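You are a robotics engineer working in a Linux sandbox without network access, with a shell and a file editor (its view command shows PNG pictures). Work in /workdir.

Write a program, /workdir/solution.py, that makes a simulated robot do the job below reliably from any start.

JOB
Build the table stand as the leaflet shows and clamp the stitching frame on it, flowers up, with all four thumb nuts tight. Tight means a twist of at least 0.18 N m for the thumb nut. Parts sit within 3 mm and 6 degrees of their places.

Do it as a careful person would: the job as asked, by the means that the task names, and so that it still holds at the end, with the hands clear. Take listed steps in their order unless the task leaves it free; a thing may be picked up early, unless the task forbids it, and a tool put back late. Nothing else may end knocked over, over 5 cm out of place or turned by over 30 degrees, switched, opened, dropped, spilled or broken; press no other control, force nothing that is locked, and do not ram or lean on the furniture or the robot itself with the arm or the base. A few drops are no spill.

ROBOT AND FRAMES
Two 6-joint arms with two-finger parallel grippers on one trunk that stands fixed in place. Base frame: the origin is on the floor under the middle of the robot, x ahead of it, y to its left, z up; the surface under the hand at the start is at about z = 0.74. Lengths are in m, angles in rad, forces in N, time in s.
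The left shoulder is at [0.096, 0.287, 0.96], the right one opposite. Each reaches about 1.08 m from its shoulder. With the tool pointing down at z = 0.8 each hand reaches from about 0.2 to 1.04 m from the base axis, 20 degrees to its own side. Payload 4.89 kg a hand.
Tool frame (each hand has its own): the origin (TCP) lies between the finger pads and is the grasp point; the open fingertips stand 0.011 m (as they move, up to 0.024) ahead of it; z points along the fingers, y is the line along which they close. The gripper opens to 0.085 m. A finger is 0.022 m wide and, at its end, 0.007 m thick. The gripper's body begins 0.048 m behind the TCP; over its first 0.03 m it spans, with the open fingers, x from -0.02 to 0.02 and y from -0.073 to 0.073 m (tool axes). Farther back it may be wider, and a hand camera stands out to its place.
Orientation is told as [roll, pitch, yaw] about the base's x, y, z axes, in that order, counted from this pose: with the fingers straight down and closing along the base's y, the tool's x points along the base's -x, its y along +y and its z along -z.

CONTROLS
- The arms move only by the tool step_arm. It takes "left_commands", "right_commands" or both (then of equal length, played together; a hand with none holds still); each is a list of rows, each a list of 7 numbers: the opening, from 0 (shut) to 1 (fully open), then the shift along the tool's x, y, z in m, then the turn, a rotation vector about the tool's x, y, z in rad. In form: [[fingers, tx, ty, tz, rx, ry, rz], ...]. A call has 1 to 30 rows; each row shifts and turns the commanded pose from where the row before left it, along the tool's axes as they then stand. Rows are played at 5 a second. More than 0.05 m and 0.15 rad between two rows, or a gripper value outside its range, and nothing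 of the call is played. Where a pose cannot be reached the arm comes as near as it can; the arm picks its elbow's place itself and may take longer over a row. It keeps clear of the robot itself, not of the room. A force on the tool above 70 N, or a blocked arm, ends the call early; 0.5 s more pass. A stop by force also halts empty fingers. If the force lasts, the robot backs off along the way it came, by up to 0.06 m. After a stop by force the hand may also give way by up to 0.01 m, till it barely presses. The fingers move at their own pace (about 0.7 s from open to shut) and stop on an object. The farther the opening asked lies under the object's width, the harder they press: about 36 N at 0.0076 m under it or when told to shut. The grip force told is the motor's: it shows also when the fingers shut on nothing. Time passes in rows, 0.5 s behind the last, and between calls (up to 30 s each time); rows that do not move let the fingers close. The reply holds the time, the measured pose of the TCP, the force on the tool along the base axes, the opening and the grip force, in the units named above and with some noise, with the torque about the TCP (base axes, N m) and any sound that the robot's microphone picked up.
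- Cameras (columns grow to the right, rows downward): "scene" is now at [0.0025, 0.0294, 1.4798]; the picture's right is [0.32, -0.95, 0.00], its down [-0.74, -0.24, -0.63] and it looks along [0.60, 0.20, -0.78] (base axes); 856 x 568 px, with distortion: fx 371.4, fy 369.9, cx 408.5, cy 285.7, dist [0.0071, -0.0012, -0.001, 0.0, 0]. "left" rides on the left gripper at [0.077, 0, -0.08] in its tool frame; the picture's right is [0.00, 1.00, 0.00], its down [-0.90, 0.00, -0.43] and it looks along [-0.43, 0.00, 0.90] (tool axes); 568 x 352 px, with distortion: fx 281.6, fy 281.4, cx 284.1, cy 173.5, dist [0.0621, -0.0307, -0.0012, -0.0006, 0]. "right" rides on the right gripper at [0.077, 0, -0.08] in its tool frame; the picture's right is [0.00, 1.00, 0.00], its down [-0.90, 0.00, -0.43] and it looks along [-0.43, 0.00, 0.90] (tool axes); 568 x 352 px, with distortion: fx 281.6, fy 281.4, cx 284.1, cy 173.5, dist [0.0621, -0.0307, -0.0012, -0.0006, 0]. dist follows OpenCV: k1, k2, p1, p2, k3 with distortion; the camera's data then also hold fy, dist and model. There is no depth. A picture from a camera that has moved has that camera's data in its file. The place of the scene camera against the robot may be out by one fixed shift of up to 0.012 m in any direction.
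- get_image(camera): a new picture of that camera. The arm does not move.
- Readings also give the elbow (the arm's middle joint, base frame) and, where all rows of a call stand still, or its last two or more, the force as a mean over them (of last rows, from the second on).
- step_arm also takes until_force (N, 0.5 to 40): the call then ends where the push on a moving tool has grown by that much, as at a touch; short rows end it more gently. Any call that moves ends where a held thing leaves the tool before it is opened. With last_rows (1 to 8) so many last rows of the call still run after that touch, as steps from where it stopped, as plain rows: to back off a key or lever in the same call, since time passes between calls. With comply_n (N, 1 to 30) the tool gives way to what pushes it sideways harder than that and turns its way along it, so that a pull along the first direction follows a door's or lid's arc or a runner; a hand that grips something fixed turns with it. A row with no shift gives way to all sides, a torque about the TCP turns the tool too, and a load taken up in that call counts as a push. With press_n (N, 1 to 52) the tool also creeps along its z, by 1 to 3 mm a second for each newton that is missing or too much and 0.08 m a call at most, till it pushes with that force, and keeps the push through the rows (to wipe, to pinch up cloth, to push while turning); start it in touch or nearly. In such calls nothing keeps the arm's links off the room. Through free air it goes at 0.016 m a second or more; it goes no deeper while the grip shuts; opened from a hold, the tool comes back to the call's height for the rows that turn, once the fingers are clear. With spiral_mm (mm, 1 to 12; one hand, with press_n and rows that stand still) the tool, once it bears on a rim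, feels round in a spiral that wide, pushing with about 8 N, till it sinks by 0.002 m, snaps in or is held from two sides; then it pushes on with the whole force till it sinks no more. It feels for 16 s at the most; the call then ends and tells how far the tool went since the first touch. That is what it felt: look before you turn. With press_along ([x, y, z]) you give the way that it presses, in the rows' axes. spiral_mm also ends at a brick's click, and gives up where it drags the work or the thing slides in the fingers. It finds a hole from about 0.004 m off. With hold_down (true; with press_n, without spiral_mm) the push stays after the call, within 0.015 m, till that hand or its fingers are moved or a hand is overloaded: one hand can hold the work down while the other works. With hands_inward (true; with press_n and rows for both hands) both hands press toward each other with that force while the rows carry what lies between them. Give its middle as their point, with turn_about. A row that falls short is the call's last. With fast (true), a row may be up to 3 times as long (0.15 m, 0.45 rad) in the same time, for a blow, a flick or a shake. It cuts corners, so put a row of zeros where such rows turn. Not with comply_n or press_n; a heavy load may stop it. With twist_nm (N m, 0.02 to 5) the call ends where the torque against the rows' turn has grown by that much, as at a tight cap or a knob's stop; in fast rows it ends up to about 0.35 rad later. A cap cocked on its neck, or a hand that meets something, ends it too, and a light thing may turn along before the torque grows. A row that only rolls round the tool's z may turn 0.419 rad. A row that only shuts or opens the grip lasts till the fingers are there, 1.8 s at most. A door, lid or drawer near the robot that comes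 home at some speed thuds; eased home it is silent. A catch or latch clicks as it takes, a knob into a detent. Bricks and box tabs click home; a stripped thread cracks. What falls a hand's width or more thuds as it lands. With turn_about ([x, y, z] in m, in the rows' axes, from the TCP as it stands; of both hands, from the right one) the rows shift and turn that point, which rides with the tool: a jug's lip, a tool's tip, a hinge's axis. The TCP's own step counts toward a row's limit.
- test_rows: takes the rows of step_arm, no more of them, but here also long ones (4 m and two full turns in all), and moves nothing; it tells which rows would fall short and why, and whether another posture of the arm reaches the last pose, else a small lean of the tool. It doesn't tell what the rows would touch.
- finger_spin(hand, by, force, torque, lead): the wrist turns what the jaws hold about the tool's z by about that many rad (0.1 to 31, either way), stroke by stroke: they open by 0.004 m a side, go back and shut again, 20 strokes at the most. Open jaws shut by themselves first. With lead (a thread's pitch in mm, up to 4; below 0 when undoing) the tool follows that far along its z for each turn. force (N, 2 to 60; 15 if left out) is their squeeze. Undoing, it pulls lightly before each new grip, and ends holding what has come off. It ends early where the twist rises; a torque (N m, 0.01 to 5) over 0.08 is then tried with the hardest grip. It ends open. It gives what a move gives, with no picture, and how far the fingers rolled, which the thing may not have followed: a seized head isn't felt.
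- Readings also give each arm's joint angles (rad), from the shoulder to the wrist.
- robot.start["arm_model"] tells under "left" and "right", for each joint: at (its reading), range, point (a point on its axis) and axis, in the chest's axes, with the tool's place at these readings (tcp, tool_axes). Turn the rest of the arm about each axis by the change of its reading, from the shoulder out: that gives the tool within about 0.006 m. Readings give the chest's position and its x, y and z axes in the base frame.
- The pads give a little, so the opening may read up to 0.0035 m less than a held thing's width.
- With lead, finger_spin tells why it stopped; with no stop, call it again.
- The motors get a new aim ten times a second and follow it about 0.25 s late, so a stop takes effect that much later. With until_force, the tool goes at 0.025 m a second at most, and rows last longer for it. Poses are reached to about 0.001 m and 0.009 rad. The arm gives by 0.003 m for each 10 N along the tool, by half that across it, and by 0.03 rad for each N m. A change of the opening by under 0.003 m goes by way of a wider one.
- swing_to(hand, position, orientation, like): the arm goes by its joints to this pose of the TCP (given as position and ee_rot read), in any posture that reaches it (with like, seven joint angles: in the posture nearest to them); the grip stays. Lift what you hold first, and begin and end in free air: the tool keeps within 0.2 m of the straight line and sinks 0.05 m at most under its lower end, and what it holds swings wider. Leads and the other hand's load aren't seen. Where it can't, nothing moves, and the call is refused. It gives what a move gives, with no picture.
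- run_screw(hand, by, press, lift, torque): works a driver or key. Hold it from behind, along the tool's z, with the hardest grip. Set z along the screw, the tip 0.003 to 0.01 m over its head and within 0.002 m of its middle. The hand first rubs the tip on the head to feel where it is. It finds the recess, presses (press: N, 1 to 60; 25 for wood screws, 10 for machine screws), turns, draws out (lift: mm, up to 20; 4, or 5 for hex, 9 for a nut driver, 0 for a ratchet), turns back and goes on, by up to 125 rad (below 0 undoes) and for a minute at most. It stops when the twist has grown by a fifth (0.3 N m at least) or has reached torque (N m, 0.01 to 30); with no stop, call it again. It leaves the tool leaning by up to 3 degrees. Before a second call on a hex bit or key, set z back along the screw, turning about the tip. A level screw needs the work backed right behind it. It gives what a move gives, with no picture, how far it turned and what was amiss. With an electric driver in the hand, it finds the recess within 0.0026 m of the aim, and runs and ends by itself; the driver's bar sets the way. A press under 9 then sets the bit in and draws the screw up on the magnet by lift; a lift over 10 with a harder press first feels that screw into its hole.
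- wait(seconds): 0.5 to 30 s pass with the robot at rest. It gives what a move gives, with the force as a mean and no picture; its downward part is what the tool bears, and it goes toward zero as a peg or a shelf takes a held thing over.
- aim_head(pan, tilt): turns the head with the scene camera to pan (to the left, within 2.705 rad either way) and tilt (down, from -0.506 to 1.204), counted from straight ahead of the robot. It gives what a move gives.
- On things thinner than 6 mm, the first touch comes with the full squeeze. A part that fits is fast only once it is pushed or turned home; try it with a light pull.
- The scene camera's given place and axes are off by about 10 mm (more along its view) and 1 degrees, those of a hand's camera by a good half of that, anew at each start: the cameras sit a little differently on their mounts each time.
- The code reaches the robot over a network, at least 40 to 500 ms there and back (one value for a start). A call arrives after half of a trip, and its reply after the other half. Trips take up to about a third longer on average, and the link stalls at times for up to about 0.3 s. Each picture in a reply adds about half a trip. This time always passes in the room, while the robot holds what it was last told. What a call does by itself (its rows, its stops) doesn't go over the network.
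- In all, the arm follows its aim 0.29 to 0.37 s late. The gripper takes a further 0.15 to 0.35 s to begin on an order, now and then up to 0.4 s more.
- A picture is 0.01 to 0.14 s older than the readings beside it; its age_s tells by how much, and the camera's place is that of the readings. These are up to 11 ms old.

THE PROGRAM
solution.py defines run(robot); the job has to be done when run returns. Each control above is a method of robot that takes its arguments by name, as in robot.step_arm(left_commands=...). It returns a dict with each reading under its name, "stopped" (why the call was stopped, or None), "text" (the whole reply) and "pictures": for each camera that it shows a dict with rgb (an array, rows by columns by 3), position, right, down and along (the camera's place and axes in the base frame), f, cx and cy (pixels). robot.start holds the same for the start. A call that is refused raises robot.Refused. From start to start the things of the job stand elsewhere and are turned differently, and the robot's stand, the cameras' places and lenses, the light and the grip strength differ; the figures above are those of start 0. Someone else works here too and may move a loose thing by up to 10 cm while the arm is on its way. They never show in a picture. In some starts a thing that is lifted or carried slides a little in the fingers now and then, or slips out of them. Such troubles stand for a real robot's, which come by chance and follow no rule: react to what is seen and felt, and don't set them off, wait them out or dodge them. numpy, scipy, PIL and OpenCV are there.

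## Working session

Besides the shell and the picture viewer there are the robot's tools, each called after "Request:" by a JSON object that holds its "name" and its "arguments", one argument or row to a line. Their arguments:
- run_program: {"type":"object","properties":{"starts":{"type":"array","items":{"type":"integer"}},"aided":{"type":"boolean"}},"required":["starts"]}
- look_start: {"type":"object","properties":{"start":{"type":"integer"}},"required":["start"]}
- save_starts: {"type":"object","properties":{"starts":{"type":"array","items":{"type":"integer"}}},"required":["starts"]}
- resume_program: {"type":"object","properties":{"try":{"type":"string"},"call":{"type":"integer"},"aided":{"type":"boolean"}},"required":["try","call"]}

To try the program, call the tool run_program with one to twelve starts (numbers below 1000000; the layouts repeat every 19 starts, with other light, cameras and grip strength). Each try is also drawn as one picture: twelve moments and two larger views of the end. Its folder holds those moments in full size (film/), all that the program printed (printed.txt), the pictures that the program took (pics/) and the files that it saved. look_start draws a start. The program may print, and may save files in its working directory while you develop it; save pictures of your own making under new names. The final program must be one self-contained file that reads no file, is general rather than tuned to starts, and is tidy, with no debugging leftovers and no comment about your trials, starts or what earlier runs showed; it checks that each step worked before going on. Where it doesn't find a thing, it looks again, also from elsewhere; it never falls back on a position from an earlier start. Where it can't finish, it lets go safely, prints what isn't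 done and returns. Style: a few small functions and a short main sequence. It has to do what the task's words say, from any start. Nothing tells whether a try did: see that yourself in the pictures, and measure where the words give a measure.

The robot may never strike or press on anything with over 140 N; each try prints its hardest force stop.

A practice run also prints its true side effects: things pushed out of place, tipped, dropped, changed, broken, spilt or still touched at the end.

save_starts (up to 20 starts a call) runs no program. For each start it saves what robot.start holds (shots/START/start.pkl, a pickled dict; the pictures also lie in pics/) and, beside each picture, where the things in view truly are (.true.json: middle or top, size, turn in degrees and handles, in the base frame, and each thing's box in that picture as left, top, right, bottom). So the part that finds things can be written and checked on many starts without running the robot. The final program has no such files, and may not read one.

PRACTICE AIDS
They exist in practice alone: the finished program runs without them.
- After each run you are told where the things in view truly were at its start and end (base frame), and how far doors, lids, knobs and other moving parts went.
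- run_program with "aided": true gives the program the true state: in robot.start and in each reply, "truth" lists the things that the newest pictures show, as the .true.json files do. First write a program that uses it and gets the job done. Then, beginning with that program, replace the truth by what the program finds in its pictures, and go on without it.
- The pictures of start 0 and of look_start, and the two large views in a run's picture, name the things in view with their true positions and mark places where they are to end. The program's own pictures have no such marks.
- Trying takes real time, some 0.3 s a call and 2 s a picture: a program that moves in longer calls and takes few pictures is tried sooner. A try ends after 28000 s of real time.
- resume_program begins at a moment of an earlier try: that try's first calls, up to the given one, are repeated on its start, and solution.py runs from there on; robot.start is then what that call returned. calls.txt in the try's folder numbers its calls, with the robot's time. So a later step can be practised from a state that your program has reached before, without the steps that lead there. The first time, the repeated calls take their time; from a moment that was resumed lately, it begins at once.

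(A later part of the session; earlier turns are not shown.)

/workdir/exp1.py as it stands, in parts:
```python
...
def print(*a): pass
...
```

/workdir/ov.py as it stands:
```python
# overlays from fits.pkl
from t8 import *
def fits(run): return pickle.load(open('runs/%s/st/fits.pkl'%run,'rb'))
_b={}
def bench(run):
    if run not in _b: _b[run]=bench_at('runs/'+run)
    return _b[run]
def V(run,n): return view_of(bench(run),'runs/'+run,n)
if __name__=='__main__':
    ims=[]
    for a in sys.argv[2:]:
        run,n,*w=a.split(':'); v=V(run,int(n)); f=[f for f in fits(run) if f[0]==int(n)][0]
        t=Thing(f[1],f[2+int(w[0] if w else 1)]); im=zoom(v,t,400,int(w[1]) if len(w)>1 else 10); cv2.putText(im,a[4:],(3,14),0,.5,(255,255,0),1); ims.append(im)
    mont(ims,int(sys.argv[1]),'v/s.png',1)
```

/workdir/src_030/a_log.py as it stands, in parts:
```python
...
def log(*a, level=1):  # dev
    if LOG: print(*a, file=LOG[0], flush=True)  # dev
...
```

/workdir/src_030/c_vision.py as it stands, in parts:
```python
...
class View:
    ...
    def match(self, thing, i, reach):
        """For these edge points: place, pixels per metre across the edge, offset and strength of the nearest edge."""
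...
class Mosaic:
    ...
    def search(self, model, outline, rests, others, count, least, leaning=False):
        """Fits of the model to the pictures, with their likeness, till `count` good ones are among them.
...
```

```bash
cd /workdir && cat src/d_arm.py src/e_plan.py
```

```text
# ---------------------------------------------------------------- arms

class Setback(Exception):
    """A step did not work."""


class Arm:
    """One arm: its readings, the pose last asked of it, and what it holds."""

    def __init__(self, robot, side):
        self.robot, self.side, self.sign = robot, side, 1 if side == 'left' else -1
        self.foot = np.add(robot.start['chest position'], robot.start['arm_model'][side]['point'][0])
        self.bias = robot.start[f'{side}_position'] - (camera_pose(robot.start['pictures'][side]) @ inv(MOUNT))[:3, 3]
        self.note(robot.start)
        self.aim, self.doubt, self.opening, self.parked = self.tool, 0.25, 0.085, False
        self.load, self.gripped, self.troubles, self.surroundings = None, 0, [], []
        self.camera = Camera(robot.start['pictures'][side])
        self.park = pose((0.36, self.sign * 0.66, 1.08)) @ DOWN

    def note(self, reply):
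        place, turn, self.force, self.torque, self.width = (
            np.array(reply[f'{self.side}_{key}']) for key in ('position', 'ee_rot', 'force', 'ft_torque', 'gripper_width'))
        self.tool, self.stopped = pose(place - self.bias, Rotation.from_euler('xyz', turn).as_rotvec()) @ DOWN, reply['stopped']
        self.time, self.reply = reply['time_s'], reply  # dev

    def call(self, control, **arguments):
        try:
            self.note(getattr(self.robot, control)(**arguments))
        except self.robot.Refused as refusal:
            raise Setback(f'{control} was refused: {refusal}') from None

    def posture(self, T):
        """For tool poses: the room to spare within the arm's reach and off the robot's base and other shoulder,
        the wrist's roll, the arm's heading, and its joints from the hand to the elbow."""
        x, z = T[..., :3, 0], T[..., :3, 2]
        wrist = T[..., :3, 3] - 0.242 * z - self.foot
        heading = np.arctan2(wrist[..., 1], wrist[..., 0]) + self.sign * np.arcsin(0.134 / np.maximum(norm(wrist[..., :2], axis=-1), 0.14))
        left = level(heading + np.pi / 2)
        out = unit(cross(z, left))
        knee = wrist - 0.1 * out
        end = knee + self.sign * 0.134 * left
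        far = norm(end, axis=-1)
        bend = np.arccos(np.clip((0.425 ** 2 + far ** 2 - 0.392 ** 2) / (2 * 0.425 * far), -1, 1))[..., None]
        elbow = 0.425 * unit(np.cos(bend) * end + np.sin(bend) * cross(end, left))
        joints = np.stack([wrist + 0.07 * z, wrist - 0.02 * z, knee - 0.02 * out, end, elbow], -2) + self.foot
        ahead, aside, high = np.moveaxis(joints[..., :4, :], -1, 0)
        clear = np.minimum(np.maximum(ahead - 0.27, high - 0.86), np.maximum(ahead - 0.31, self.sign * aside + 0.18)).min(-1)
        spare = np.min([0.817 - far, far - 0.2, 0.275 - 0.3 * abs(self.sign * (z * left).sum(-1) + 0.08), clear], 0)
        return spare, np.arctan2(-(x * cross(out, z)).sum(-1), -(x * out).sum(-1)), heading, joints

    def spare(self, T):
        spare, roll = self.posture(T)[:2]
        return np.minimum(spare, 0.5 * (3.0 - abs(roll)))

    def between(self, start, end, step=0.048, turn=0.13):
        """Poses from start to end on a straight line, with the wrist never rolling through its limit."""
        ends = []
        for T in (start, end):
            axis = np.cross(-UP, T[:3, 2])
            lean = unit(axis) * np.arctan2(norm(axis), -T[2, 2])
            about = sum(self.posture(T)[1:3])
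            ends.append(np.r_[T[:3, 3], lean[:2], about + wrap(turn_of(pose(turn=-lean) @ T @ DOWN)[2] - about)])
        way = ends[1] - ends[0]
        count = int(max(norm(way[:3]) / step, (norm(way[3:5]) + abs(way[5])) / turn)) + 1
        return [pose(c[:3], (*c[3:5], 0)) @ pose(turn=UP * c[5]) @ DOWN for c in np.linspace(*ends, count + 1)[1:]]

    def play(self, poses, **options):
        """Send the tool through these poses; False if the move was stopped."""
        for k in range(0, len(poses), 30):
            rows = []
            for T in poses[k:k + 30]:
                step, self.aim = inv(self.aim) @ T, T
                rows.append(np.round([self.opening / 0.085, *step[:3, 3], *turn_of(step)], 7).tolist())
            self.call('step_arm', **{f'{self.side}_commands': rows}, **options)
            dev_trace(self, poses[k:k + 30], options)  # dev
            if self.stopped:
                log('   stopped', self.stopped[:100], self.force, pp(self.tool), self.width)
                self.take_up()
                if self.load and not self.holds_on():
                    raise Setback(f'the {self.load.kind} slipped out')
                if 'blocked' in self.stopped:
                    raise Setback(f'the {self.side} arm is blocked')
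                return False
            if norm((self.tool - self.aim)[:3, 3]) > 0.025 and 'press_n' not in options:
                self.take_up()
                raise Setback(f'the {self.side} arm fell short')
        return True

    def holds_on(self):
        return min(0.6 * self.gripped, 0.003) < self.width < self.gripped + 0.004

    def take_up(self):
        """After a stop or a move that the robot steered, the aim is where the tool is, less what the arm gives."""
        self.aim = shifted(self.tool, -0.00015 * (self.force + self.tool[:3, 2] * (self.tool[:3, 2] @ self.force)))
        self.doubt = 0.25

    def settle(self):
        self.call('wait', seconds=1)
        self.take_up()

    def move(self, *targets, step=0.048, **options):
        """Move through free air and come to rest. The longer the way, the more of the miss is taken into the aim."""
        poses = [self.aim]
        for target in targets:
            poses += self.between(poses[-1], target, step)
        self.doubt += 0.01 + (2 * norm(poses[-1][:3, 3] - poses[0][:3, 3])) ** 2
        if not self.play(poses[1:] + poses[-1:] * 2, **options):
            raise Setback(f'the {self.side} arm was stopped: {self.stopped}')
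        miss, share = inv(self.aim) @ self.tool, self.doubt / (self.doubt + 0.3)
        log('      miss', (self.tool - self.aim)[:3, 3] * 1000, np.degrees(turn_of(self.tool @ inv(self.aim))), round(share, 2), level=2)
        if norm(miss[:3, 3]) > 0.004 or norm(turn_of(miss)) > 0.012:
            self.take_up()
        else:
            self.aim, self.doubt = self.aim @ pose(miss[:3, 3] * share), self.doubt * (1 - share)

    def grip(self, opening):
        self.opening = opening
        self.play([self.aim])

    def look(self, masked=None):
        view = View(self.robot.get_image(camera=self.side)['pictures'][self.side], self.camera, float(self.width), masked)
        log('      mount', pp(inv(self.tool) @ view.tool, 2), level=2)
        dev_view(view, self.side)  # dev
        return view

    def looking(self, eye, target, heading=0.0):
        """The tool pose from which the camera looks at the target."""
        along = unit(np.subtract(target, eye))
        right = unit(np.cross(level(heading), along))
        T = pose(eye)
        T[:3, :3] = np.c_[right, np.cross(along, right), along]
        return T @ inv(MOUNT)

    def room(self, poses, openings, things, enough, least):
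        """How far hand and arm keep from the table and the things at these tool poses; no closer look below `least`."""
        joints = self.posture(poses)[3]
        links, gap, things = np.linspace(joints[:, :-1], joints[:, 1:], 7), enough, [*things, *self.surroundings]
        for points, radius in ((links[:, :, :2].reshape(-1, 3), 0.057), (links[:, :, 2:].reshape(-1, 3), 0.075)):
            gaps = [thing.gap_from(points, radius + enough) for thing in things]
            gap = min(gap, min([points[:, 2].min() - TABLE, *gaps]) - radius)
        for T, opening in zip(poses, openings):
            if gap < least:
                break
            hand = Thing('hand', T, gripper(round(opening * 1000)))
            gap = min(gap, hand.low[2] - TABLE + 0.001, *(hand.gap_to(thing, gap) for thing in things))
        return gap

    def carried(self, T):
        """What the hand holds, as it would stand at this tool pose."""
        return Thing(self.load.kind, T @ self.load.T)

    def keeps_off(self, poses, things, gap, slide=0):
        """Whether arm, hand and load keep this far from the things at these poses, also if the load slides down."""
        loads = (self.carried(shifted(T, -slide * UP)) for T in poses if self.load)
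        return (self.room(poses, itertools.repeat(max(self.width, self.opening)), things, gap + 0.001, gap) > gap
                and all(load.gap_to(thing, gap + 0.001) > gap for load in loads for thing in things))

    def is_free(self, poses, things):
        """Whether the arm can pass these poses, well above the table and clear of the things."""
        lowest = min([poses[:, 2, 3].min() - 0.03] + [self.carried(T).low[2] - 0.02 for T in poses if self.load])
        return (lowest > TABLE + 0.04 and self.posture(poses)[0].min() > min(self.posture(poses[0])[0], 0) - 0.005
                and self.keeps_off(poses, things, 0.012, 0.02))

    def leant(self, T):
        """The pose, with the fingers leant away from the shoulder as far as it takes to be within reach."""
        axis, place = unit(np.cross(T[:3, 3] - self.foot, UP)), pose(T[:3, 3])
        poses = (place @ pose(turn=axis * angle) @ inv(place) @ T for angle in np.arange(0, 0.6, 0.05))
        return next((S for S in poses if self.posture(S)[0] > 0.012), T)

    def travel(self, target, things):
        """Go up, across and down to the target, no higher than the things on the way ask for; if need be by a detour."""
        lowest = min(self.aim[2, 3], target[2, 3])
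        for detour, height in itertools.product(([], [pose((0.62, 0.2 * self.sign, 0)) @ DOWN]), np.arange(lowest, 1.25, 0.02)):
            stops = [self.leant(shifted(T, UP * (height - T[2, 3]))) if height > T[2, 3] else T for T in (self.aim, *detour, target)]
            way = np.array(sum((self.between(*ends, 0.02, 0.15) for ends in itertools.pairwise(stops)), stops[:1]))
            if self.is_free(way, things):
                log('   travel', self.side, round(height, 3), 'spare', self.posture(way)[0].min().round(3), 'detour' * len(detour), level=2)
                return self.move(*(stops if height > lowest else stops[1:-1]), target)
        raise Setback(f'no free way for the {self.side} arm')


# ---------------------------------------------------------------- choosing grips

# A grip: its point (mm), the axis it closes along, the width there, how far the fingertips reach past the point,
# how far the hand is set towards the camera's side so that the part's end shows, and what speaks against it.
Grip = collections.namedtuple('Grip', 'point axis width bite offset cost', defaults=[0, 0])
# A part: how deep it goes in (mm), how many turns of it are alike, what it goes on, its grips,
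# and the ways it can lie (roll and pitch in degrees), the most upright first.
Part = collections.namedtuple('Part', 'depth turns base grips rests')
PARTS = {
    'dish': Part(6, 2, 'board', [Grip((0, 0, 18), 1, 41.9, 7)] + [Grip((38.3 * s, 0, 19), 0, 3, 7, cost=0.6) for s in BOTH] +
                 [Grip((0, 19.5 * s, 19), 1, 3, 7, cost=0.6) for s in BOTH], [(0, 0), (90, 0), (0, 90), (180, 0)]),
    'pincushion': Part(13, 24, 'board', [Grip((0, 0, 24), 0, 40, 5.5)], [(0, 0), (45.4, 0), (90, 0), (122, 0), (180, 0)]),
    'leg': Part(15, 4, 'board', [Grip((0, 0, z), k, 24, 14, 0, z < 90) for z in (93, 55) for k in (0, 1)] +
                [Grip((0, 0, 125), k, 6, 7, cost=1.5) for k in (0, 1)], [(0, 0), (90, 0)]),
    'side bar': Part(43, 1, 'leg', [Grip((0, y, 8), 0, 39, 5, 15, abs(y) / 50) for y in (0, -45, 45)] +
                     [Grip((15, 0, 9.7), 2, 19.4, 5), Grip((-14, 0, 6), 2, 12, 6)],
                     [(0, 0), (0, 45), (0, -45), (0, 90), (0, -90), (90, 0), (-90, 0), (180, -6.2)]),
    'frame': Part(8, 1, 'side bar', [Grip((0, 67 * y, 9), 1, 16, 4, 40) for y in BOTH], [(0, 0)]),
    'toe clamp': Part(27, 1, 'leg', [Grip((0, 9, 11), 0, 24, 6), Grip((0, 0, 14), 1, 46, 5, cost=0.6), Grip((0, -10, 16), 0, 24, 3.5, cost=0.9)],
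                      [(0, 0), (0, 30), (0, -30), (0, 90), (0, -90), (-90, 0), (180, 0)]),
    'thumb nut': Part(7, 24, 'leg', [Grip((0, 0, 11), 0, 25.5, 6)], [(0, 0), (45.5, 0), (90, 0), (180, 0)]),
    'chart post': Part(15, 2, 'board', [Grip((0, 0, 149), 1, 14, 7)] + [Grip((0, 0, 105), k, 16, 7, cost=0.6) for k in (0, 1)],
                       [(90, 0), (0, 72)]),
    'card': Part(12, 2, 'chart post', [Grip((0, 0, 54), 1, 1.5, 10)], [(90, 0)]),
}
TALL, WIDE = ('leg', 'chart post', 'card'), ('side bar', 'frame')
TILTS = np.radians([0, 6, -6, 12, -12, 18, -18, 25, -25, 35, -35, 45, -45, 55, -55, 64, -64])
Move = collections.namedtuple('Move', 'cost arm hold width opening goal')


def resting(kind, rest, z, lean=(0, 0, 0)):
    """The pose of a part that lies so on a surface at this height, its middle over the origin."""
    T = pose(turn=lean) @ pose(turn=Rotation.from_euler('xy', rest, degrees=True).as_rotvec())
    corners = carry(T, SHAPES[kind].corners)
    return shifted(T, (*-(T[:3, :3] @ SHAPES[kind].middle)[:2], z - corners[:, 2].min()))


def shows_tip(shape, hold):
    """Whether the hand's camera sees the lower end of a part that is held so."""
    camera, tip = hold @ MOUNT, shape.solids[0][1][0] + 0.003 * UP
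    return ((shape.entries(camera[:3, 3], tip).min(1) > 1) & (unit(tip - camera[:3, 3]) @ camera[:3, 2] > 0.86)).any()


def finger_axes(kind, grip, down):
    """The ways, in the part's frame, in which a tool that points about down can take this grip."""
    axes = [np.eye(3)[grip.axis]]
    if kind in ROUND:
        axes = [level(np.arctan2(down[0], -down[1]) + a) for a in np.arange(12 if abs(down[2]) > 0.95 else 1) * np.pi / 12]
    for y in (sign * axis for axis in axes for sign in BOTH if abs(axis @ down) < 0.75):
        z = unit(down - y * (down @ y))
        nearest = np.eye(3)[np.argmax(abs(z))] * np.sign(z[np.argmax(abs(z))])
        z = nearest if nearest @ z > 0.97 else z
        yield np.c_[np.cross(y, z), y, z]


@functools.lru_cache(100)
def holds(kind, down, tilt, cramped):
    """Tool poses, in the part's frame, that grip it; each with its width and its cost. Cramped ones are shallow and off centre.
    Where the table is in the way, tilted fingers grip with their lower corners; a leg between racks is nipped by its top."""
    found, sine = [], np.sin(tilt)
    for grip in PARTS[kind].grips:
        most = (np.max((1000 * SHAPES[kind].corners - grip.point) @ down) - 2.5 - 11 * abs(sine)) / np.cos(tilt)
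        bites = set(np.minimum((grip.bite, grip.bite - 7 * abs(sine)), max(most, 1.5)) - 3 * cramped)
        bites |= {1.9 - grip.width / 2} if cramped and kind == 'leg' and grip.width > 20 and not tilt else set()
        for axes, bite, aside in itertools.product(finger_axes(kind, grip, np.array(down)), bites, (-6, 6) if cramped else (0,)):
            T = pose((grip.point + axes[:, 0] * (np.multiply((1, 1, 0), grip.offset) + aside)) / 1000)
            T[:3, :3], raised = axes, max(0, bite - most) * np.cos(tilt) / (sine + 1e-9)
            hold = T @ pose(turn=(0, tilt, 0)) @ mm(raised, 0, bite - 1000 * fingertip(grip.width / 1000))
            cost = grip.cost + (bite < -5) + (0.5 + 0.4 * (kind in TALL)) * (kind in TIPS and not shows_tip(SHAPES[kind], hold))
            found += [(hold, grip.width / 1000, cost)] * int(abs(raised) < 9.5)
    return found


def backed(T, by):
    return T @ pose(-UP * by)


def alike(kind, goal):
    """The poses in which the part looks the same as at the goal."""
    return np.array([goal @ mm(yaw=360 * k / PARTS[kind].turns) for k in range(PARTS[kind].turns)])


def sits(part, T):
    """Whether the part is at this pose; a nut may be anywhere along its thread, and a card leans.
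    A part that lies in a shallow bed must not be up on the rim with any corner."""
    seated, turn = Thing(part.kind, T), turn_of(inv(T) @ part.T)
    shift = (part.middle - seated.middle) * {'thumb nut': (1, 1, 0.4), 'card': 0.6}.get(part.kind, 1)
    cocked = part.kind in ('dish', 'frame') and (part.skin - seated.skin)[:, 2].max() > 0.0025
    return norm(shift) < 0.003 and norm(turn[:2] if part.kind in (*ROUND, 'leg') else turn) < 0.1 and not cocked


class Planner:
    """Finds grips and moves among things that stay where they are."""

    def __init__(self, arms, things):
        self.arms, self.things, self.strains = arms, things, {}

    def strain(self, arm, T, kind, at, width, opening):
        """What speaks against gripping or letting go of a part at a pose with the tool at T; inf if it can't be done."""
        key = arm.side, opening, *np.round(T, 3).ravel()
        if key not in self.strains:
            part, self.strains[key] = Thing(kind, at), np.inf
            poses = np.array([T, T] + [backed(T, by) for by in (0.03, 0.06, 0.1)] + [shifted(T, UP * by) for by in (0.03, 0.06, 0.1, 0.14)])
            spare = min(arm.spare(poses[:6]).min(), arm.spare(shifted(T, UP * (0.925 - part.low[2]))) + 0.02)
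            if spare > 0.008 and Thing('hand', T, gripper(round(opening * 1000))).gap_to(part, 0.001) > 0.0005:
                near = [thing for thing in self.things if thing.is_near(part, 0.3)]
                gap = arm.room(poses, [width] + [opening] * 4 + [width] * 4, near, 0.01, 0.0015)
                if gap > 0.0015:
                    self.strains[key] = 0.6 * (1 - gap / 0.01) ** 2 + 10 * max(0, 0.05 - spare) + 0.8 * lean_of(T)
                    self.strains[key] += 0.25 * sum(is_close(T, other) for other in arm.troubles)
        return self.strains[key]

    def move(self, kind, start, goals, cramped=False):
        """The easiest way to take a part from this pose to one of the goals, or None."""
        easiest, bound = None, np.inf
        steepest = 0.03 if kind == 'thumb nut' and goals[0, 2, 3] > TABLE + 0.1 else 1.15
        for tilt, arm in itertools.product(TILTS, self.arms):
            ways = holds(kind, tuple(-start[2, :3]), tilt, cramped)
            for hold, width, cost in sorted(ways, key=lambda way: (start @ way[0])[:3, 0] @ (arm.foot - start[:3, 3]) > 0):
                ends, cost = goals @ hold, cost + 0.1 * (arm.sign < 0)
                least = np.where(-ends[:, 2, 2] > np.cos(steepest), 0.8 * lean_of(ends), np.inf)
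                if cost + 0.8 * lean_of(start @ hold) + least.min() >= bound:
                    continue
                narrow = self.strain(arm, start @ hold, kind, start, width, width + 0.009)
                if cost + narrow + least.min() >= bound:
                    continue
                pick, opening = min((narrow + 0.15, width + 0.009),
                                    (self.strain(arm, start @ hold, kind, start, width, width + 0.018), width + 0.018))
                spare, roll = arm.posture(ends)[:2]
                for k in np.argsort(abs(roll)):
                    if spare[k] > 0.008 and cost + pick + least[k] < bound:
                        total = cost + pick + self.strain(arm, ends[k], kind, goals[k], width, width + 0.008)
                        if total < bound:
                            easiest, bound = Move(total, arm, hold, width, opening, goals[k]), total - 0.04
        return easiest

    def relays(self, part, spots, height, cramped):
        """Moves that lay the part at one of these spots of the table, no less upright than it is, and never on a thin peg."""
        spots = [spot for spot in spots if all(thing.gap_from(np.array([[*spot, height]]), 0.05) > 0.045 for thing in self.things)]
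        for rest, spot in itertools.product(PARTS[part.kind].rests[part.kind == 'pincushion':], spots[:14]):
            lying = resting(part.kind, rest, height)
            for yaws in np.radians([[0, 30], [60, 90], [120, 150]]) if lying[2, 2] > part.T[2, 2] - 0.3 else ():
                stops = [Thing(part.kind, pose((*spot, 0), UP * yaw) @ lying) for yaw in (*yaws, *yaws + np.pi)]
                stops = [alike(part.kind, stop.T) for stop in stops if all(stop.gap_to(thing) > 0.01 for thing in self.things)]
                if stops and (move := self.move(part.kind, part.T, np.concatenate(stops), cramped)):
                    yield move

    def relay(self, part, goals, spots, height, cramped):
        """The best move to the table from which the part can go on to one of the goals; failing that,
        one that leaves it more nearly upright, or where it can be set upright; or None."""
        options = [(-np.inf, None)]
        spots = sorted(spots, key=lambda spot: norm(spot - part.middle[:2]) + norm(spot - goals[0, :2, 3]))
        for move in itertools.islice(self.relays(part, spots, height, cramped), 12):
            if onward := self.move(part.kind, move.goal, goals):
                options.append((-move.cost - 1.5 * onward.cost, move))
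                if onward.cost < 0.6:
                    break
                continue
            upright = shifted(resting(part.kind, (0, 0), height), Thing(part.kind, move.goal).middle * (1, 1, 0))
            onward = self.move(part.kind, move.goal, np.array([upright @ mm(yaw=yaw) for yaw in range(0, 360, 30)]))
            if onward or move.goal[2, 2] > min(part.T[2, 2] + 0.3, 0.65):
                options.append((3 * move.goal[2, 2] - 15 - move.cost - (onward.cost if onward else 10), move))
        return best(options)[1]

    def push(self, part, spots):
        """An arm, its tool's pose and its way, to push the part with shut fingers to where it has more room; or None."""
        def room(way):
            moved = Thing(part.kind, shifted(part.T, way))
            return sum(min(gap := moved.gap_to(thing), 10 * gap) for thing in self.things)

        ways = [0.04 * unit(np.append(spot - part.middle[:2], 0)) for spot in spots if norm(spot - part.middle[:2]) > 0.06]
        for way in sorted(ways, key=room, reverse=True)[:len(ways) // 2]:
            points = sorted(part.skin[::len(part.skin) // 40], key=lambda point: norm(np.cross(point - part.middle, way)))
            for tilt, point, turn, arm in itertools.product((0, 0.45, -0.45), points, range(4), self.arms):
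                heading = np.arctan2(way[1], way[0]) + turn * np.pi / 2
                T = backed(pose(point - 0.4 * way - 0.004 * UP, UP * heading) @ pose(turn=(0, tilt, 0)) @ DOWN, fingertip(0))
                if all(self.strain(arm, shifted(T, k * way), part.kind, shifted(part.T, k * way), 0, 0) < np.inf for k in (0, 0.5, 1)):
                    return arm, T, way


# Where the parts go, in the leaflet's order, from the middle of the board's underside; y points away from the dish.
STEPS = [
    ('dish', [mm(-40, -112, 16)]),
    ('pincushion', [mm(55, -112, 9)]),
    ('leg', [mm(x, y, 7) for x, y in POSTS]),
    ('side bar', [mm(119.5 * x, 0, 112, 90 - 90 * x) for x in BOTH]),
    ('frame', [mm(0, 0, 124)]),
    ('toe clamp', [mm(x, np.sign(y) * 86, 128, 90 - 90 * np.sign(y)) for x, y in POSTS]),
    ('thumb nut', [mm(x, y, 148) for x, y in POSTS]),
    ('chart post', [mm(0, 122, 7)]),
    ('card', [mm(0, 122, 152)]),
]
```

```bash
cd /workdir; cat t48.py; grep -h -A0 'in hand' runs/030_start*/log.txt | tail -80 | cut -c1-160
```

```text
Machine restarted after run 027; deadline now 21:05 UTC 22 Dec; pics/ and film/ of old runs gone
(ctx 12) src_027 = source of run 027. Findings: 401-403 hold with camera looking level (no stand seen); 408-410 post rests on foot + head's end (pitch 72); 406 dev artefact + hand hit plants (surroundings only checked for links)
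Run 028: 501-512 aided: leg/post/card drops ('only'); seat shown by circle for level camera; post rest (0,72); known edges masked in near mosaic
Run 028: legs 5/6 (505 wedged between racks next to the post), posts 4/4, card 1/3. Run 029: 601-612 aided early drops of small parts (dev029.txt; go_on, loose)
from ov import *
ims=[]
for run,n in (('030_start701',43),('030_start714',53)):
    v=V(run,n); f=[f for f in fits(run) if f[0]==n][0]
    for T in f[2:4]:
        t=Thing('frame',T); im=cv2.resize(np.clip(v.image,0,255).astype('uint8'),None,fx=1.6,fy=1.6,interpolation=cv2.INTER_CUBIC)
        for p in v.project(carry(t.T,t.shape.points[v.shown(t,[])]))*1.6+.3: cv2.circle(im,(int(round(p[0])),int(round(p[1]))),1,(0,255,255),-1)
        ims.append(im)
mont(ims,2,'v/s.png',1)
--
  in hand 0.76 [0.1, -0.0, 0.0, -0.0, -0.0, -0.0] of 0.76
--
  in hand 0.71 [0.3, 0.0, -0.0, 0.0, -0.0, 0.1] of 0.71 0.71 0.72
--
  in hand 0.72 [0.1, -0.0, 0.0, -0.0, -0.0, -0.1] of 0.72 0.73 0.74
--
  in hand 0.68 [0.3, -0.1, -0.0, -0.4, 0.0, 0.1] of 0.68 0.74 0.7
--
  in hand 0.68 [-0.0, 0.2, 8.5, -1.2, 0.0, 0.1] of 0.61 0.68 0.7
--
  in hand 0.7 [-0.9, 0.2, 1.0, 0.2, -0.8, 0.1] of 0.67 0.69 0.7
--
  in hand 0.69 [1.0, -0.1, -0.0, -0.1, -0.0, -0.0] of 0.69 0.68 0.7
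--
  in hand 0.71 [0.0, 0.0, -0.0, -0.0, -0.0, -0.1] of 0.71 0.71 0.71
--
  in hand 0.7 [-0.0, -0.0, -0.0, -0.1, -0.0, -0.1] of 0.7 0.71 0.7
--
  in hand 0.7 [0.0, -0.0, -0.0, -0.0, -0.0, -0.0] of 0.7 0.71 0.72
--
  in hand 0.69 [-0.0, -0.0, 0.0, -0.0, 0.0, 0.0] of 0.69 0.7 0.7
--
  in hand 0.65 [-0.4, 0.0, -0.0, -0.1, 0.0, 0.2] of 0.65 0.7 0.72
--
  in hand 0.72 [-0.6, 0.1, 2.6, -0.6, -0.0, -0.1] of 0.66 0.72 0.75
--
  in hand 0.75 [-0.2, 0.0, 2.0, -0.3, -0.0, -0.0] of 0.64 0.75 0.75
--
  in hand 0.71 [-0.2, 0.0, 0.0, 0.3, -0.0, 0.0] of 0.71 0.72 0.7
--
  in hand 0.66 [-0.1, 0.0, 0.0, 0.3, -0.0, 0.1] of 0.66 0.72 0.73
--
  in hand 0.73 [-0.9, -0.3, 0.0, -0.2, 0.0, 0.0] of 0.73
--
  in hand 0.63 [-0.3, -0.2, 0.0, -0.2, 0.0, 0.0] of 0.63
--
  in hand 0.62 [0.6, -0.0, 0.0, 0.0, 0.0, -1.2] of 0.62
--
  in hand 0.76 [0.4, -0.0, 0.0, -0.0, -0.0, -0.6] of 0.76
--
  in hand 0.69 [0.4, -0.2, 0.0, 0.3, 0.0, -0.1] of 0.69
--
  in hand 0.78 [0.2, -0.4, -0.0, 0.0, 0.0, -0.3] of 0.78 0.78 0.78
--
  in hand 0.82 [-0.2, -0.3, -0.0, 0.0, 0.0, -0.1] of 0.82 0.83 0.83
--
  in hand 0.64 [1.0, -0.0, 0.0, -0.0, 0.0, 0.1] of 0.64 0.65 0.65
--
  in hand 0.69 [-0.2, -0.1, -0.0, -0.0, 0.0, 0.0] of 0.69 0.74 0.75
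--
  in hand 0.69 [-0.3, -0.1, 0.0, 0.3, -0.0, 0.1] of 0.69 0.75 0.75
--
  in hand 0.72 [-0.0, -0.1, -0.0, 0.2, -0.0, 0.0] of 0.72 0.72 0.74
--
  in hand 0.76 [-0.9, -0.1, 9.4, -0.5, -0.0, -0.1] of 0.68 0.76 0.77
--
  in hand 0.67 [-0.1, 0.1, 0.0, 0.0, -0.0, 0.0] of 0.67
--
  in hand 0.67 [0.2, 0.0, 0.0, 0.1, -0.0, 0.0] of 0.67
--
  in hand 0.61 [-0.3, 0.2, 0.0, 0.2, 0.0, -0.0] of 0.61
--
  in hand 0.66 [-0.3, 0.4, 0.0, -0.2, 0.0, 0.0] of 0.66
--
  in hand 0.76 [0.3, 0.3, 0.0, -0.0, -0.0, -0.2] of 0.76 0.77 0.78
--
  in hand 0.67 [0.4, 0.3, 0.0, -0.0, 0.0, 0.1] of 0.67 0.67 0.67
--
  in hand 0.6 [-0.2, 0.0, -0.0, -0.3, -0.0, -0.0] of 0.6 0.61 0.61
--
  in hand 0.6 [0.1, 0.0, 0.0, -0.5, 0.0, 0.1] of 0.6 0.64 0.65
--
  in hand 0.64 [-0.3, 0.0, 2.2, -1.3, 0.0, 0.1] of 0.59 0.64 0.64
--
  in hand 0.64 [-0.5, 0.0, 0.0, -0.5, 0.0, 0.1] of 0.64 0.64 0.62
--
  in hand 0.62 [0.1, 0.0, -0.0, -0.2, 0.0, 0.0] of 0.62 0.64 0.64
--
  in hand 0.61 [-0.1, 0.0, 0.0, -0.8, 0.0, 0.1] of 0.61 0.63 0.65
```

```bash
cd /workdir && cat > t49.py <<'E'
import glob,re
for f in sorted(glob.glob('runs/0[123]*_start*/log.txt')):
    kind=None; out=[]
    for l in open(f):
        m=re.match(r'([a-z ]+) \[',l)
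        if m and not l.startswith(' '): kind=m.group(1)
        if kind=='frame':
            if l.startswith('  in hand'):
                v=eval(re.search(r'\[.*\]',l).group(0)); out.append('z%.1f/p%.1f(%s)'%(v[2],v[4],l.split('of')[-1].strip()) if abs(v[2])>.5 else '.')
            if l.startswith('    borne'): out.append('b%.1f'%float(l.split()[-1]))
            if l.startswith('SETBACK'): out.append('['+l[8:35].strip()+']')
    if any(o[0]=='z' for o in out) or any(o[0]=='b' and abs(float(o[1:]))>1.5 for o in out): print(f[5:-8],' '.join(out))
E
python t49.py | cut -c1-600; grep -h 'frame \[' runs/030_start701/log.txt | head -3
```

```text
frame [0.0, 0.0, 124.0, 0.0, 0.0, 0.0] True 0.14 left [495.1, 537.4, 739.1, 0.0, 0.0, -97.9] [-40.0, 67.0, 29.4, 180.0, 0.0, 180.0] 0.034 
frame [0.0, 0.0, 124.0, 0.0, 0.0, 0.0] True 0.0 left [548.3, 224.8, 863.1, 0.0, 0.0, -87.6] [-40.0, -67.0, 29.4, 180.0, 0.0, 0.0] 0.034 
frame [0.0, 0.0, 124.0, 0.0, 0.0, 0.0] True 0.0 left [548.6, 224.6, 863.1, 0.0, 0.0, -87.6] [-40.0, -67.0, 29.4, 180.0, 0.0, 0.0] 0.034 Traceback (most recent call last):
  File "/workdir/t49.py", line 9, in <module>
    v=eval(re.search(r'\[.*\]',l).group(0)); out.append('z%.1f/p%.1f(%s)'%(v[2],v[4],l.split('of')[-1].strip()) if abs(v[2])>.5 else '.')
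           ^^^^^^^^^^^^^^^^^^^^^^^^^^^^
AttributeError: 'NoneType' object has no attribute 'group'
```

```bash
cd /workdir && sed -i "s/if l.startswith('  in hand'):/if l.startswith('  in hand') and re.search(r'\\\\[.*,.*\\\\]',l):/" t49.py && python t49.py | cut -c1-700
```

```text
018_start2 z1.5/p-0.0(0.68 0.75 0.76)
018_start42 z7.9/p-0.0(0.63 0.72 0.72)
018_start47 z8.6/p0.0(0.64 0.7 0.73)
018_start50 z3.5/p0.0(0.62 0.71 0.72)
018_start53 z7.7/p-0.0(0.54 0.71 0.64)
022_start2 z2.1/p-0.0(0.62 0.72 0.76) b-2.2
023_start103 [dev drop] . b2.4
023_start105 [dev drop] z3.8/p9.8(0.04 0.05 0.16) b2.6 [the frame is not where it w] [the frame slipped out] . b-0.0
023_start48 z9.9/p4.4(0.56 0.62 0.71) b-7.6 . b-2.5
024_start202 . b2.2
024_start203 [the frame is not in the gri] z2.6/p0.4(0.65 0.7 0.77) b-1.9
026_start306 [dev drop] [no frame can be taken] . . b3.2 [the frame does not sit in i] . b2.2
026_start312 [the frame slipped out] z-2.5/p0.0(0.71 0.79 0.79) . . b3.9 z2.8/p1.4(0.65 0.67 0.72) b1.4
026_start315 z3.6/p0.0(0.6 0.65 0.66) b-3.6
027_start405 [the frame slipped out] z4.2/p4.8(0.57 0.58 0.73) b-2.4
029_start605 [dev drop] z2.0/p2.7(0.48 0.64 0.77) b-1.0
029_start607 [dev drop] z2.3/p-0.0(0.57 0.69 0.71) b-3.2
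030_start701 . b0.2 b-0.1 z9.4/p-0.0(0.56 0.65 0.66) b-10.0 . b-10.0 b0.3 . b-0.0 b0.1 z9.7/p-0.0(0.55 0.64 0.65) b-8.7 . b-8.7 . b-9.7 . b-9.8 [the frame does not go in] . b-8.4 . b-7.3 . b-8.1 z9.0/p-0.0(0.61 0.69 0.69) b-3.7 b-0.2 [the frame does not sit in i] z8.0/p0.0(0.59 0.67 0.68) b-7.8 . b-8.0 . b-8.1 b0.1 z8.7/p-0.0(0.6 0.67 0.68) b-3.6 b0.3 [the frame does not sit in i] z8.2/p-0.0(0.59 0.69 0.72) b-8.1 . b-3.2 b0.1 [the frame does not sit in i] z9.3/p-0.0(0.58 0.65 0.65) b-8.5 . b-4.2 b-2.3 [the frame does not sit in i]
030_start703 . b0.3 b-0.1 . b0.1 b0.1 [the frame slipped out] z11.0/p-0.0(0.63 0.7 0.69) b-5.2 b-5.3 z11.7/p0.0(0.59 0.67 0.67) b-9.3 . b-9.0 . b-9.1 . b-5.9 b0.8 [the frame does not sit in i] . b-0.0 b0.0 . b-0.1 b0.2
030_start705 z3.1/p0.0(0.63 0.7 0.7) b-2.5 b-0.7 . b0.3 b-0.1 . b0.3 b0.0 . b-0.1 b0.1 . b-0.1 b0.0 . b-0.1 b0.1
030_start707 z2.9/p0.0(0.68 0.74 0.74) b-2.8 b0.0 . b-0.3 b0.4 . b0.1 b-0.2 . b-0.3 b-0.1 . b-0.3 b0.1 . b0.3 b0.0
030_start710 . b-0.0 b0.5 z8.5/p0.0(0.61 0.68 0.7) b-8.4 z1.0/p-0.8(0.67 0.69 0.7) b-8.3 . b-8.7 . b-8.8 [the frame does not go in] . b-7.6 . b-7.2 . b-8.7 . b-0.0 b0.2 z2.6/p-0.0(0.66 0.72 0.75) b-2.9 b0.1 z2.0/p-0.0(0.64 0.75 0.75) b-1.6 b-0.3 . b-0.0 b0.3 . b0.2 b0.3
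030_start714 . b0.2 b-0.4 . b0.1 b-0.2 . b-0.2 b0.1 . b0.2 b-0.3 z9.4/p-0.0(0.68 0.76 0.77) b-4.6 b0.0 [the frame does not sit in i] [the stand is not found] [the stand is not found]
030_start715 . b0.1 b0.1 . b-0.0 b0.1 z2.2/p0.0(0.59 0.64 0.64) b-2.1 b-0.1 . b0.2 b-0.2 . b1.0 b0.2 . b-0.1 b0.1
```

```bash
cd /workdir && grep -H 'review board' runs/0[123]*_start*/log.txt | awk '{print $4, $1}' | sort -n | head -30; grep -h 'review board' runs/0[123]*_start*/log.txt | wc -l; grep -n 'review\|search\|recall' runs/030_start714/log.txt | tail -30 | cut -c1-220; cat t36.py rd.py
```

```text
0.06 runs/018_start49/log.txt:
0.12 runs/013_start25/log.txt:
0.4 runs/030_start714/log.txt:
0.45 runs/026_start306/log.txt:
0.45 runs/030_start701/log.txt:
0.46 runs/023_start108/log.txt:
0.46 runs/023_start108/log.txt:
0.46 runs/030_start701/log.txt:
0.48 runs/030_start701/log.txt:
0.49 runs/024_start209/log.txt:
0.49 runs/030_start703/log.txt:
0.5 runs/012_start8/log.txt:
0.51 runs/024_start201/log.txt:
0.51 runs/024_start201/log.txt:
0.52 runs/012_start13/log.txt:
0.52 runs/026_start306/log.txt:
0.52 runs/026_start306/log.txt:
0.53 runs/012_start13/log.txt:
0.53 runs/012_start13/log.txt:
0.53 runs/012_start13/log.txt:
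0.53 runs/012_start13/log.txt:
0.53 runs/023_start107/log.txt:
0.54 runs/012_start13/log.txt:
0.54 runs/012_start13/log.txt:
0.55 runs/011_start0/log.txt:
0.56 runs/011_start0/log.txt:
0.56 runs/011_start0/log.txt:
0.57 runs/011_start0/log.txt:
0.57 runs/011_start0/log.txt:
0.57 runs/011_start0/log.txt:
664
555:  review dish 0.22 [0.2, 0.7, 0.0, 0.0, 0.0, -0.8]
556:  review toe clamp 0.72 [-0.2, -1.2, 0.0, 0.0, 0.0, 0.1]
557:  review toe clamp 0.7 [0.4, -0.4, 0.0, 0.0, 0.0, -0.4]
558:  review thumb nut 0.61 [0.6, -0.2, 0.0, 0.0, 0.0, -0.9]
559:  search board 1 11 [(0.4, [584.0, 202.0, 740.0, 0.0, 0.0, -0.0])]
560:  search leg rack 1 11 [(0.35, [568.0, 319.0, 740.0, 0.0, 0.0, 180.0])]
561:  search post rack 1 11 []
562:  search frame 3 5 []
563:  search dish 12 2 []
564:  search thumb nut 12 2 [(0.77, [354.0, 252.0, 740.0, 0.0, 0.0, 3.0])]
617:  review leaflet 0.46 [-0.2, 0.2, 0.0, 0.0, 0.0, -0.1]
618:  review pincushion 0.91 [-0.0, 0.4, 0.0, 0.0, 0.0, -1.1]
619:  review holder 0.83 [-0.0, -0.0, 0.0, 0.0, 0.0, 0.2]
620:  review toe clamp 0.78 [0.1, 1.0, 0.0, 0.0, 0.0, 0.2]
621:  review toe clamp 0.78 [0.2, 0.4, 0.0, 0.0, 0.0, 0.2]
622:  review toe clamp 0.78 [0.1, 0.1, 0.0, 0.0, 0.0, -0.1]
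623:  review toe clamp 0.79 [-0.0, -0.1, 0.0, 0.0, 0.0, 0.1]
624:  review thumb nut 0.84 [0.0, -0.0, 0.0, 0.0, 0.0, 13.5]
625:  review thumb nut 0.82 [0.0, -0.1, 0.0, 0.0, 0.0, -10.7]
626:  review thumb nut 0.8 [0.1, 0.3, 0.0, 0.0, 0.0, 7.9]
627:  review thumb nut 0.72 [0.4, 0.3, 0.0, 0.0, 0.0, -10.7]
628:  search board 1 11 [(0.4, [584.0, 202.0, 740.0, 0.0, 0.0, -0.0])]
629:  search leg rack 1 2 [(0.9, [597.0, -103.0, 740.0, 0.0, 0.0, -84.0])]
630:  search post rack 1 2 [(0.82, [681.0, -100.0, 740.0, 0.0, 0.0, -90.0])]
631:  search frame 3 5 []
632:  search dish 12 2 [(np.float64(0.76), [513.0, -44.0, 740.0, 0.0, 0.0, 93.0]), (np.float64(0.38), [776.0, 736.0, 761.0, 90.0, 0.0, -115.0])]
633:  search board 1 11 [(0.4, [584.0, 202.0, 740.0, 0.0, 0.0, -0.0])]
634:  search frame 3 5 []
635:  search frame 37 7 []
636:  search frame 37 7 []
# t36.py run call first last x y : look-again offline from a saved state
from ov import *
import dev
class O:
    def write(s,t): sys.stdout.write(t.replace('np.float64','').replace('.0,',','))
    def flush(s): pass
def L(*a,level=1):
    if 'review' not in a[0]: print(*a,file=O())
dev.log=L
run=sys.argv[1]; call,a,z=map(int,sys.argv[2:5]); place=np.array([*map(float,sys.argv[5:7]),740])/1000
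b=bench_at('runs/'+run,call); views=[view_of(b,'runs/'+run,n) for n in range(a,z+1)]
for k,p in STEPS: b.begun[k]=p
for kind in sys.argv[7:]: b.lose(min((t for t in b.known() if t.kind==kind),key=lambda t:norm(t.middle-place)))
print('lost',[t.kind for t in b.lost]); t0=time.time()
b.review(views[:4]); print('lost',[t.kind for t in b.lost],round(time.time()-t0))
if b.lost: b.review(views); print('lost',[t.kind for t in b.lost],round(time.time()-t0)); b.seek(views,True,.5,place)
print('lost',[t.kind for t in b.lost],round(time.time()-t0),[(t.kind,pp(t.T,0),(t.middle*1000).round()) for t in b.known() if norm((t.middle-place)[:2])<.12])
dev.LOG.append(0); os.makedirs('st',exist_ok=True); dev.CALLS[:]=[int(run[-3:]),0,0]; dev.dev_save(b,''); dev.LOG.pop()
import resource; print('maxrss',resource.getrusage(resource.RUSAGE_SELF).ru_maxrss//1024)
from dev import *
import dev
class R: pass
def bench_at(run,call=None):
    r=R(); r.start=pickle.load(open(run+'/st/start.pkl','rb')); b=Bench(r)
    fs=sorted(glob.glob(run+'/st/[0-9]*.pkl')); f=[f for f in fs if call is None or int(f[-8:-4])<=call][-1]; dev_restore(b,f); return b
def view_of(b,run,n):
    p,w=pickle.load(open(run+'/st/p%03d.pkl'%n,'rb'))
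    side=min(b.arms,key=lambda a:abs(a.camera.K[0,0]-p['f'])+abs(a.camera.K[0,2]-p['cx'])+(0 if p.get('name',a.side)==a.side else 9)) if 'side' not in p else b.arms[p['side']!='left']
    return View(p,side.camera,w)
```

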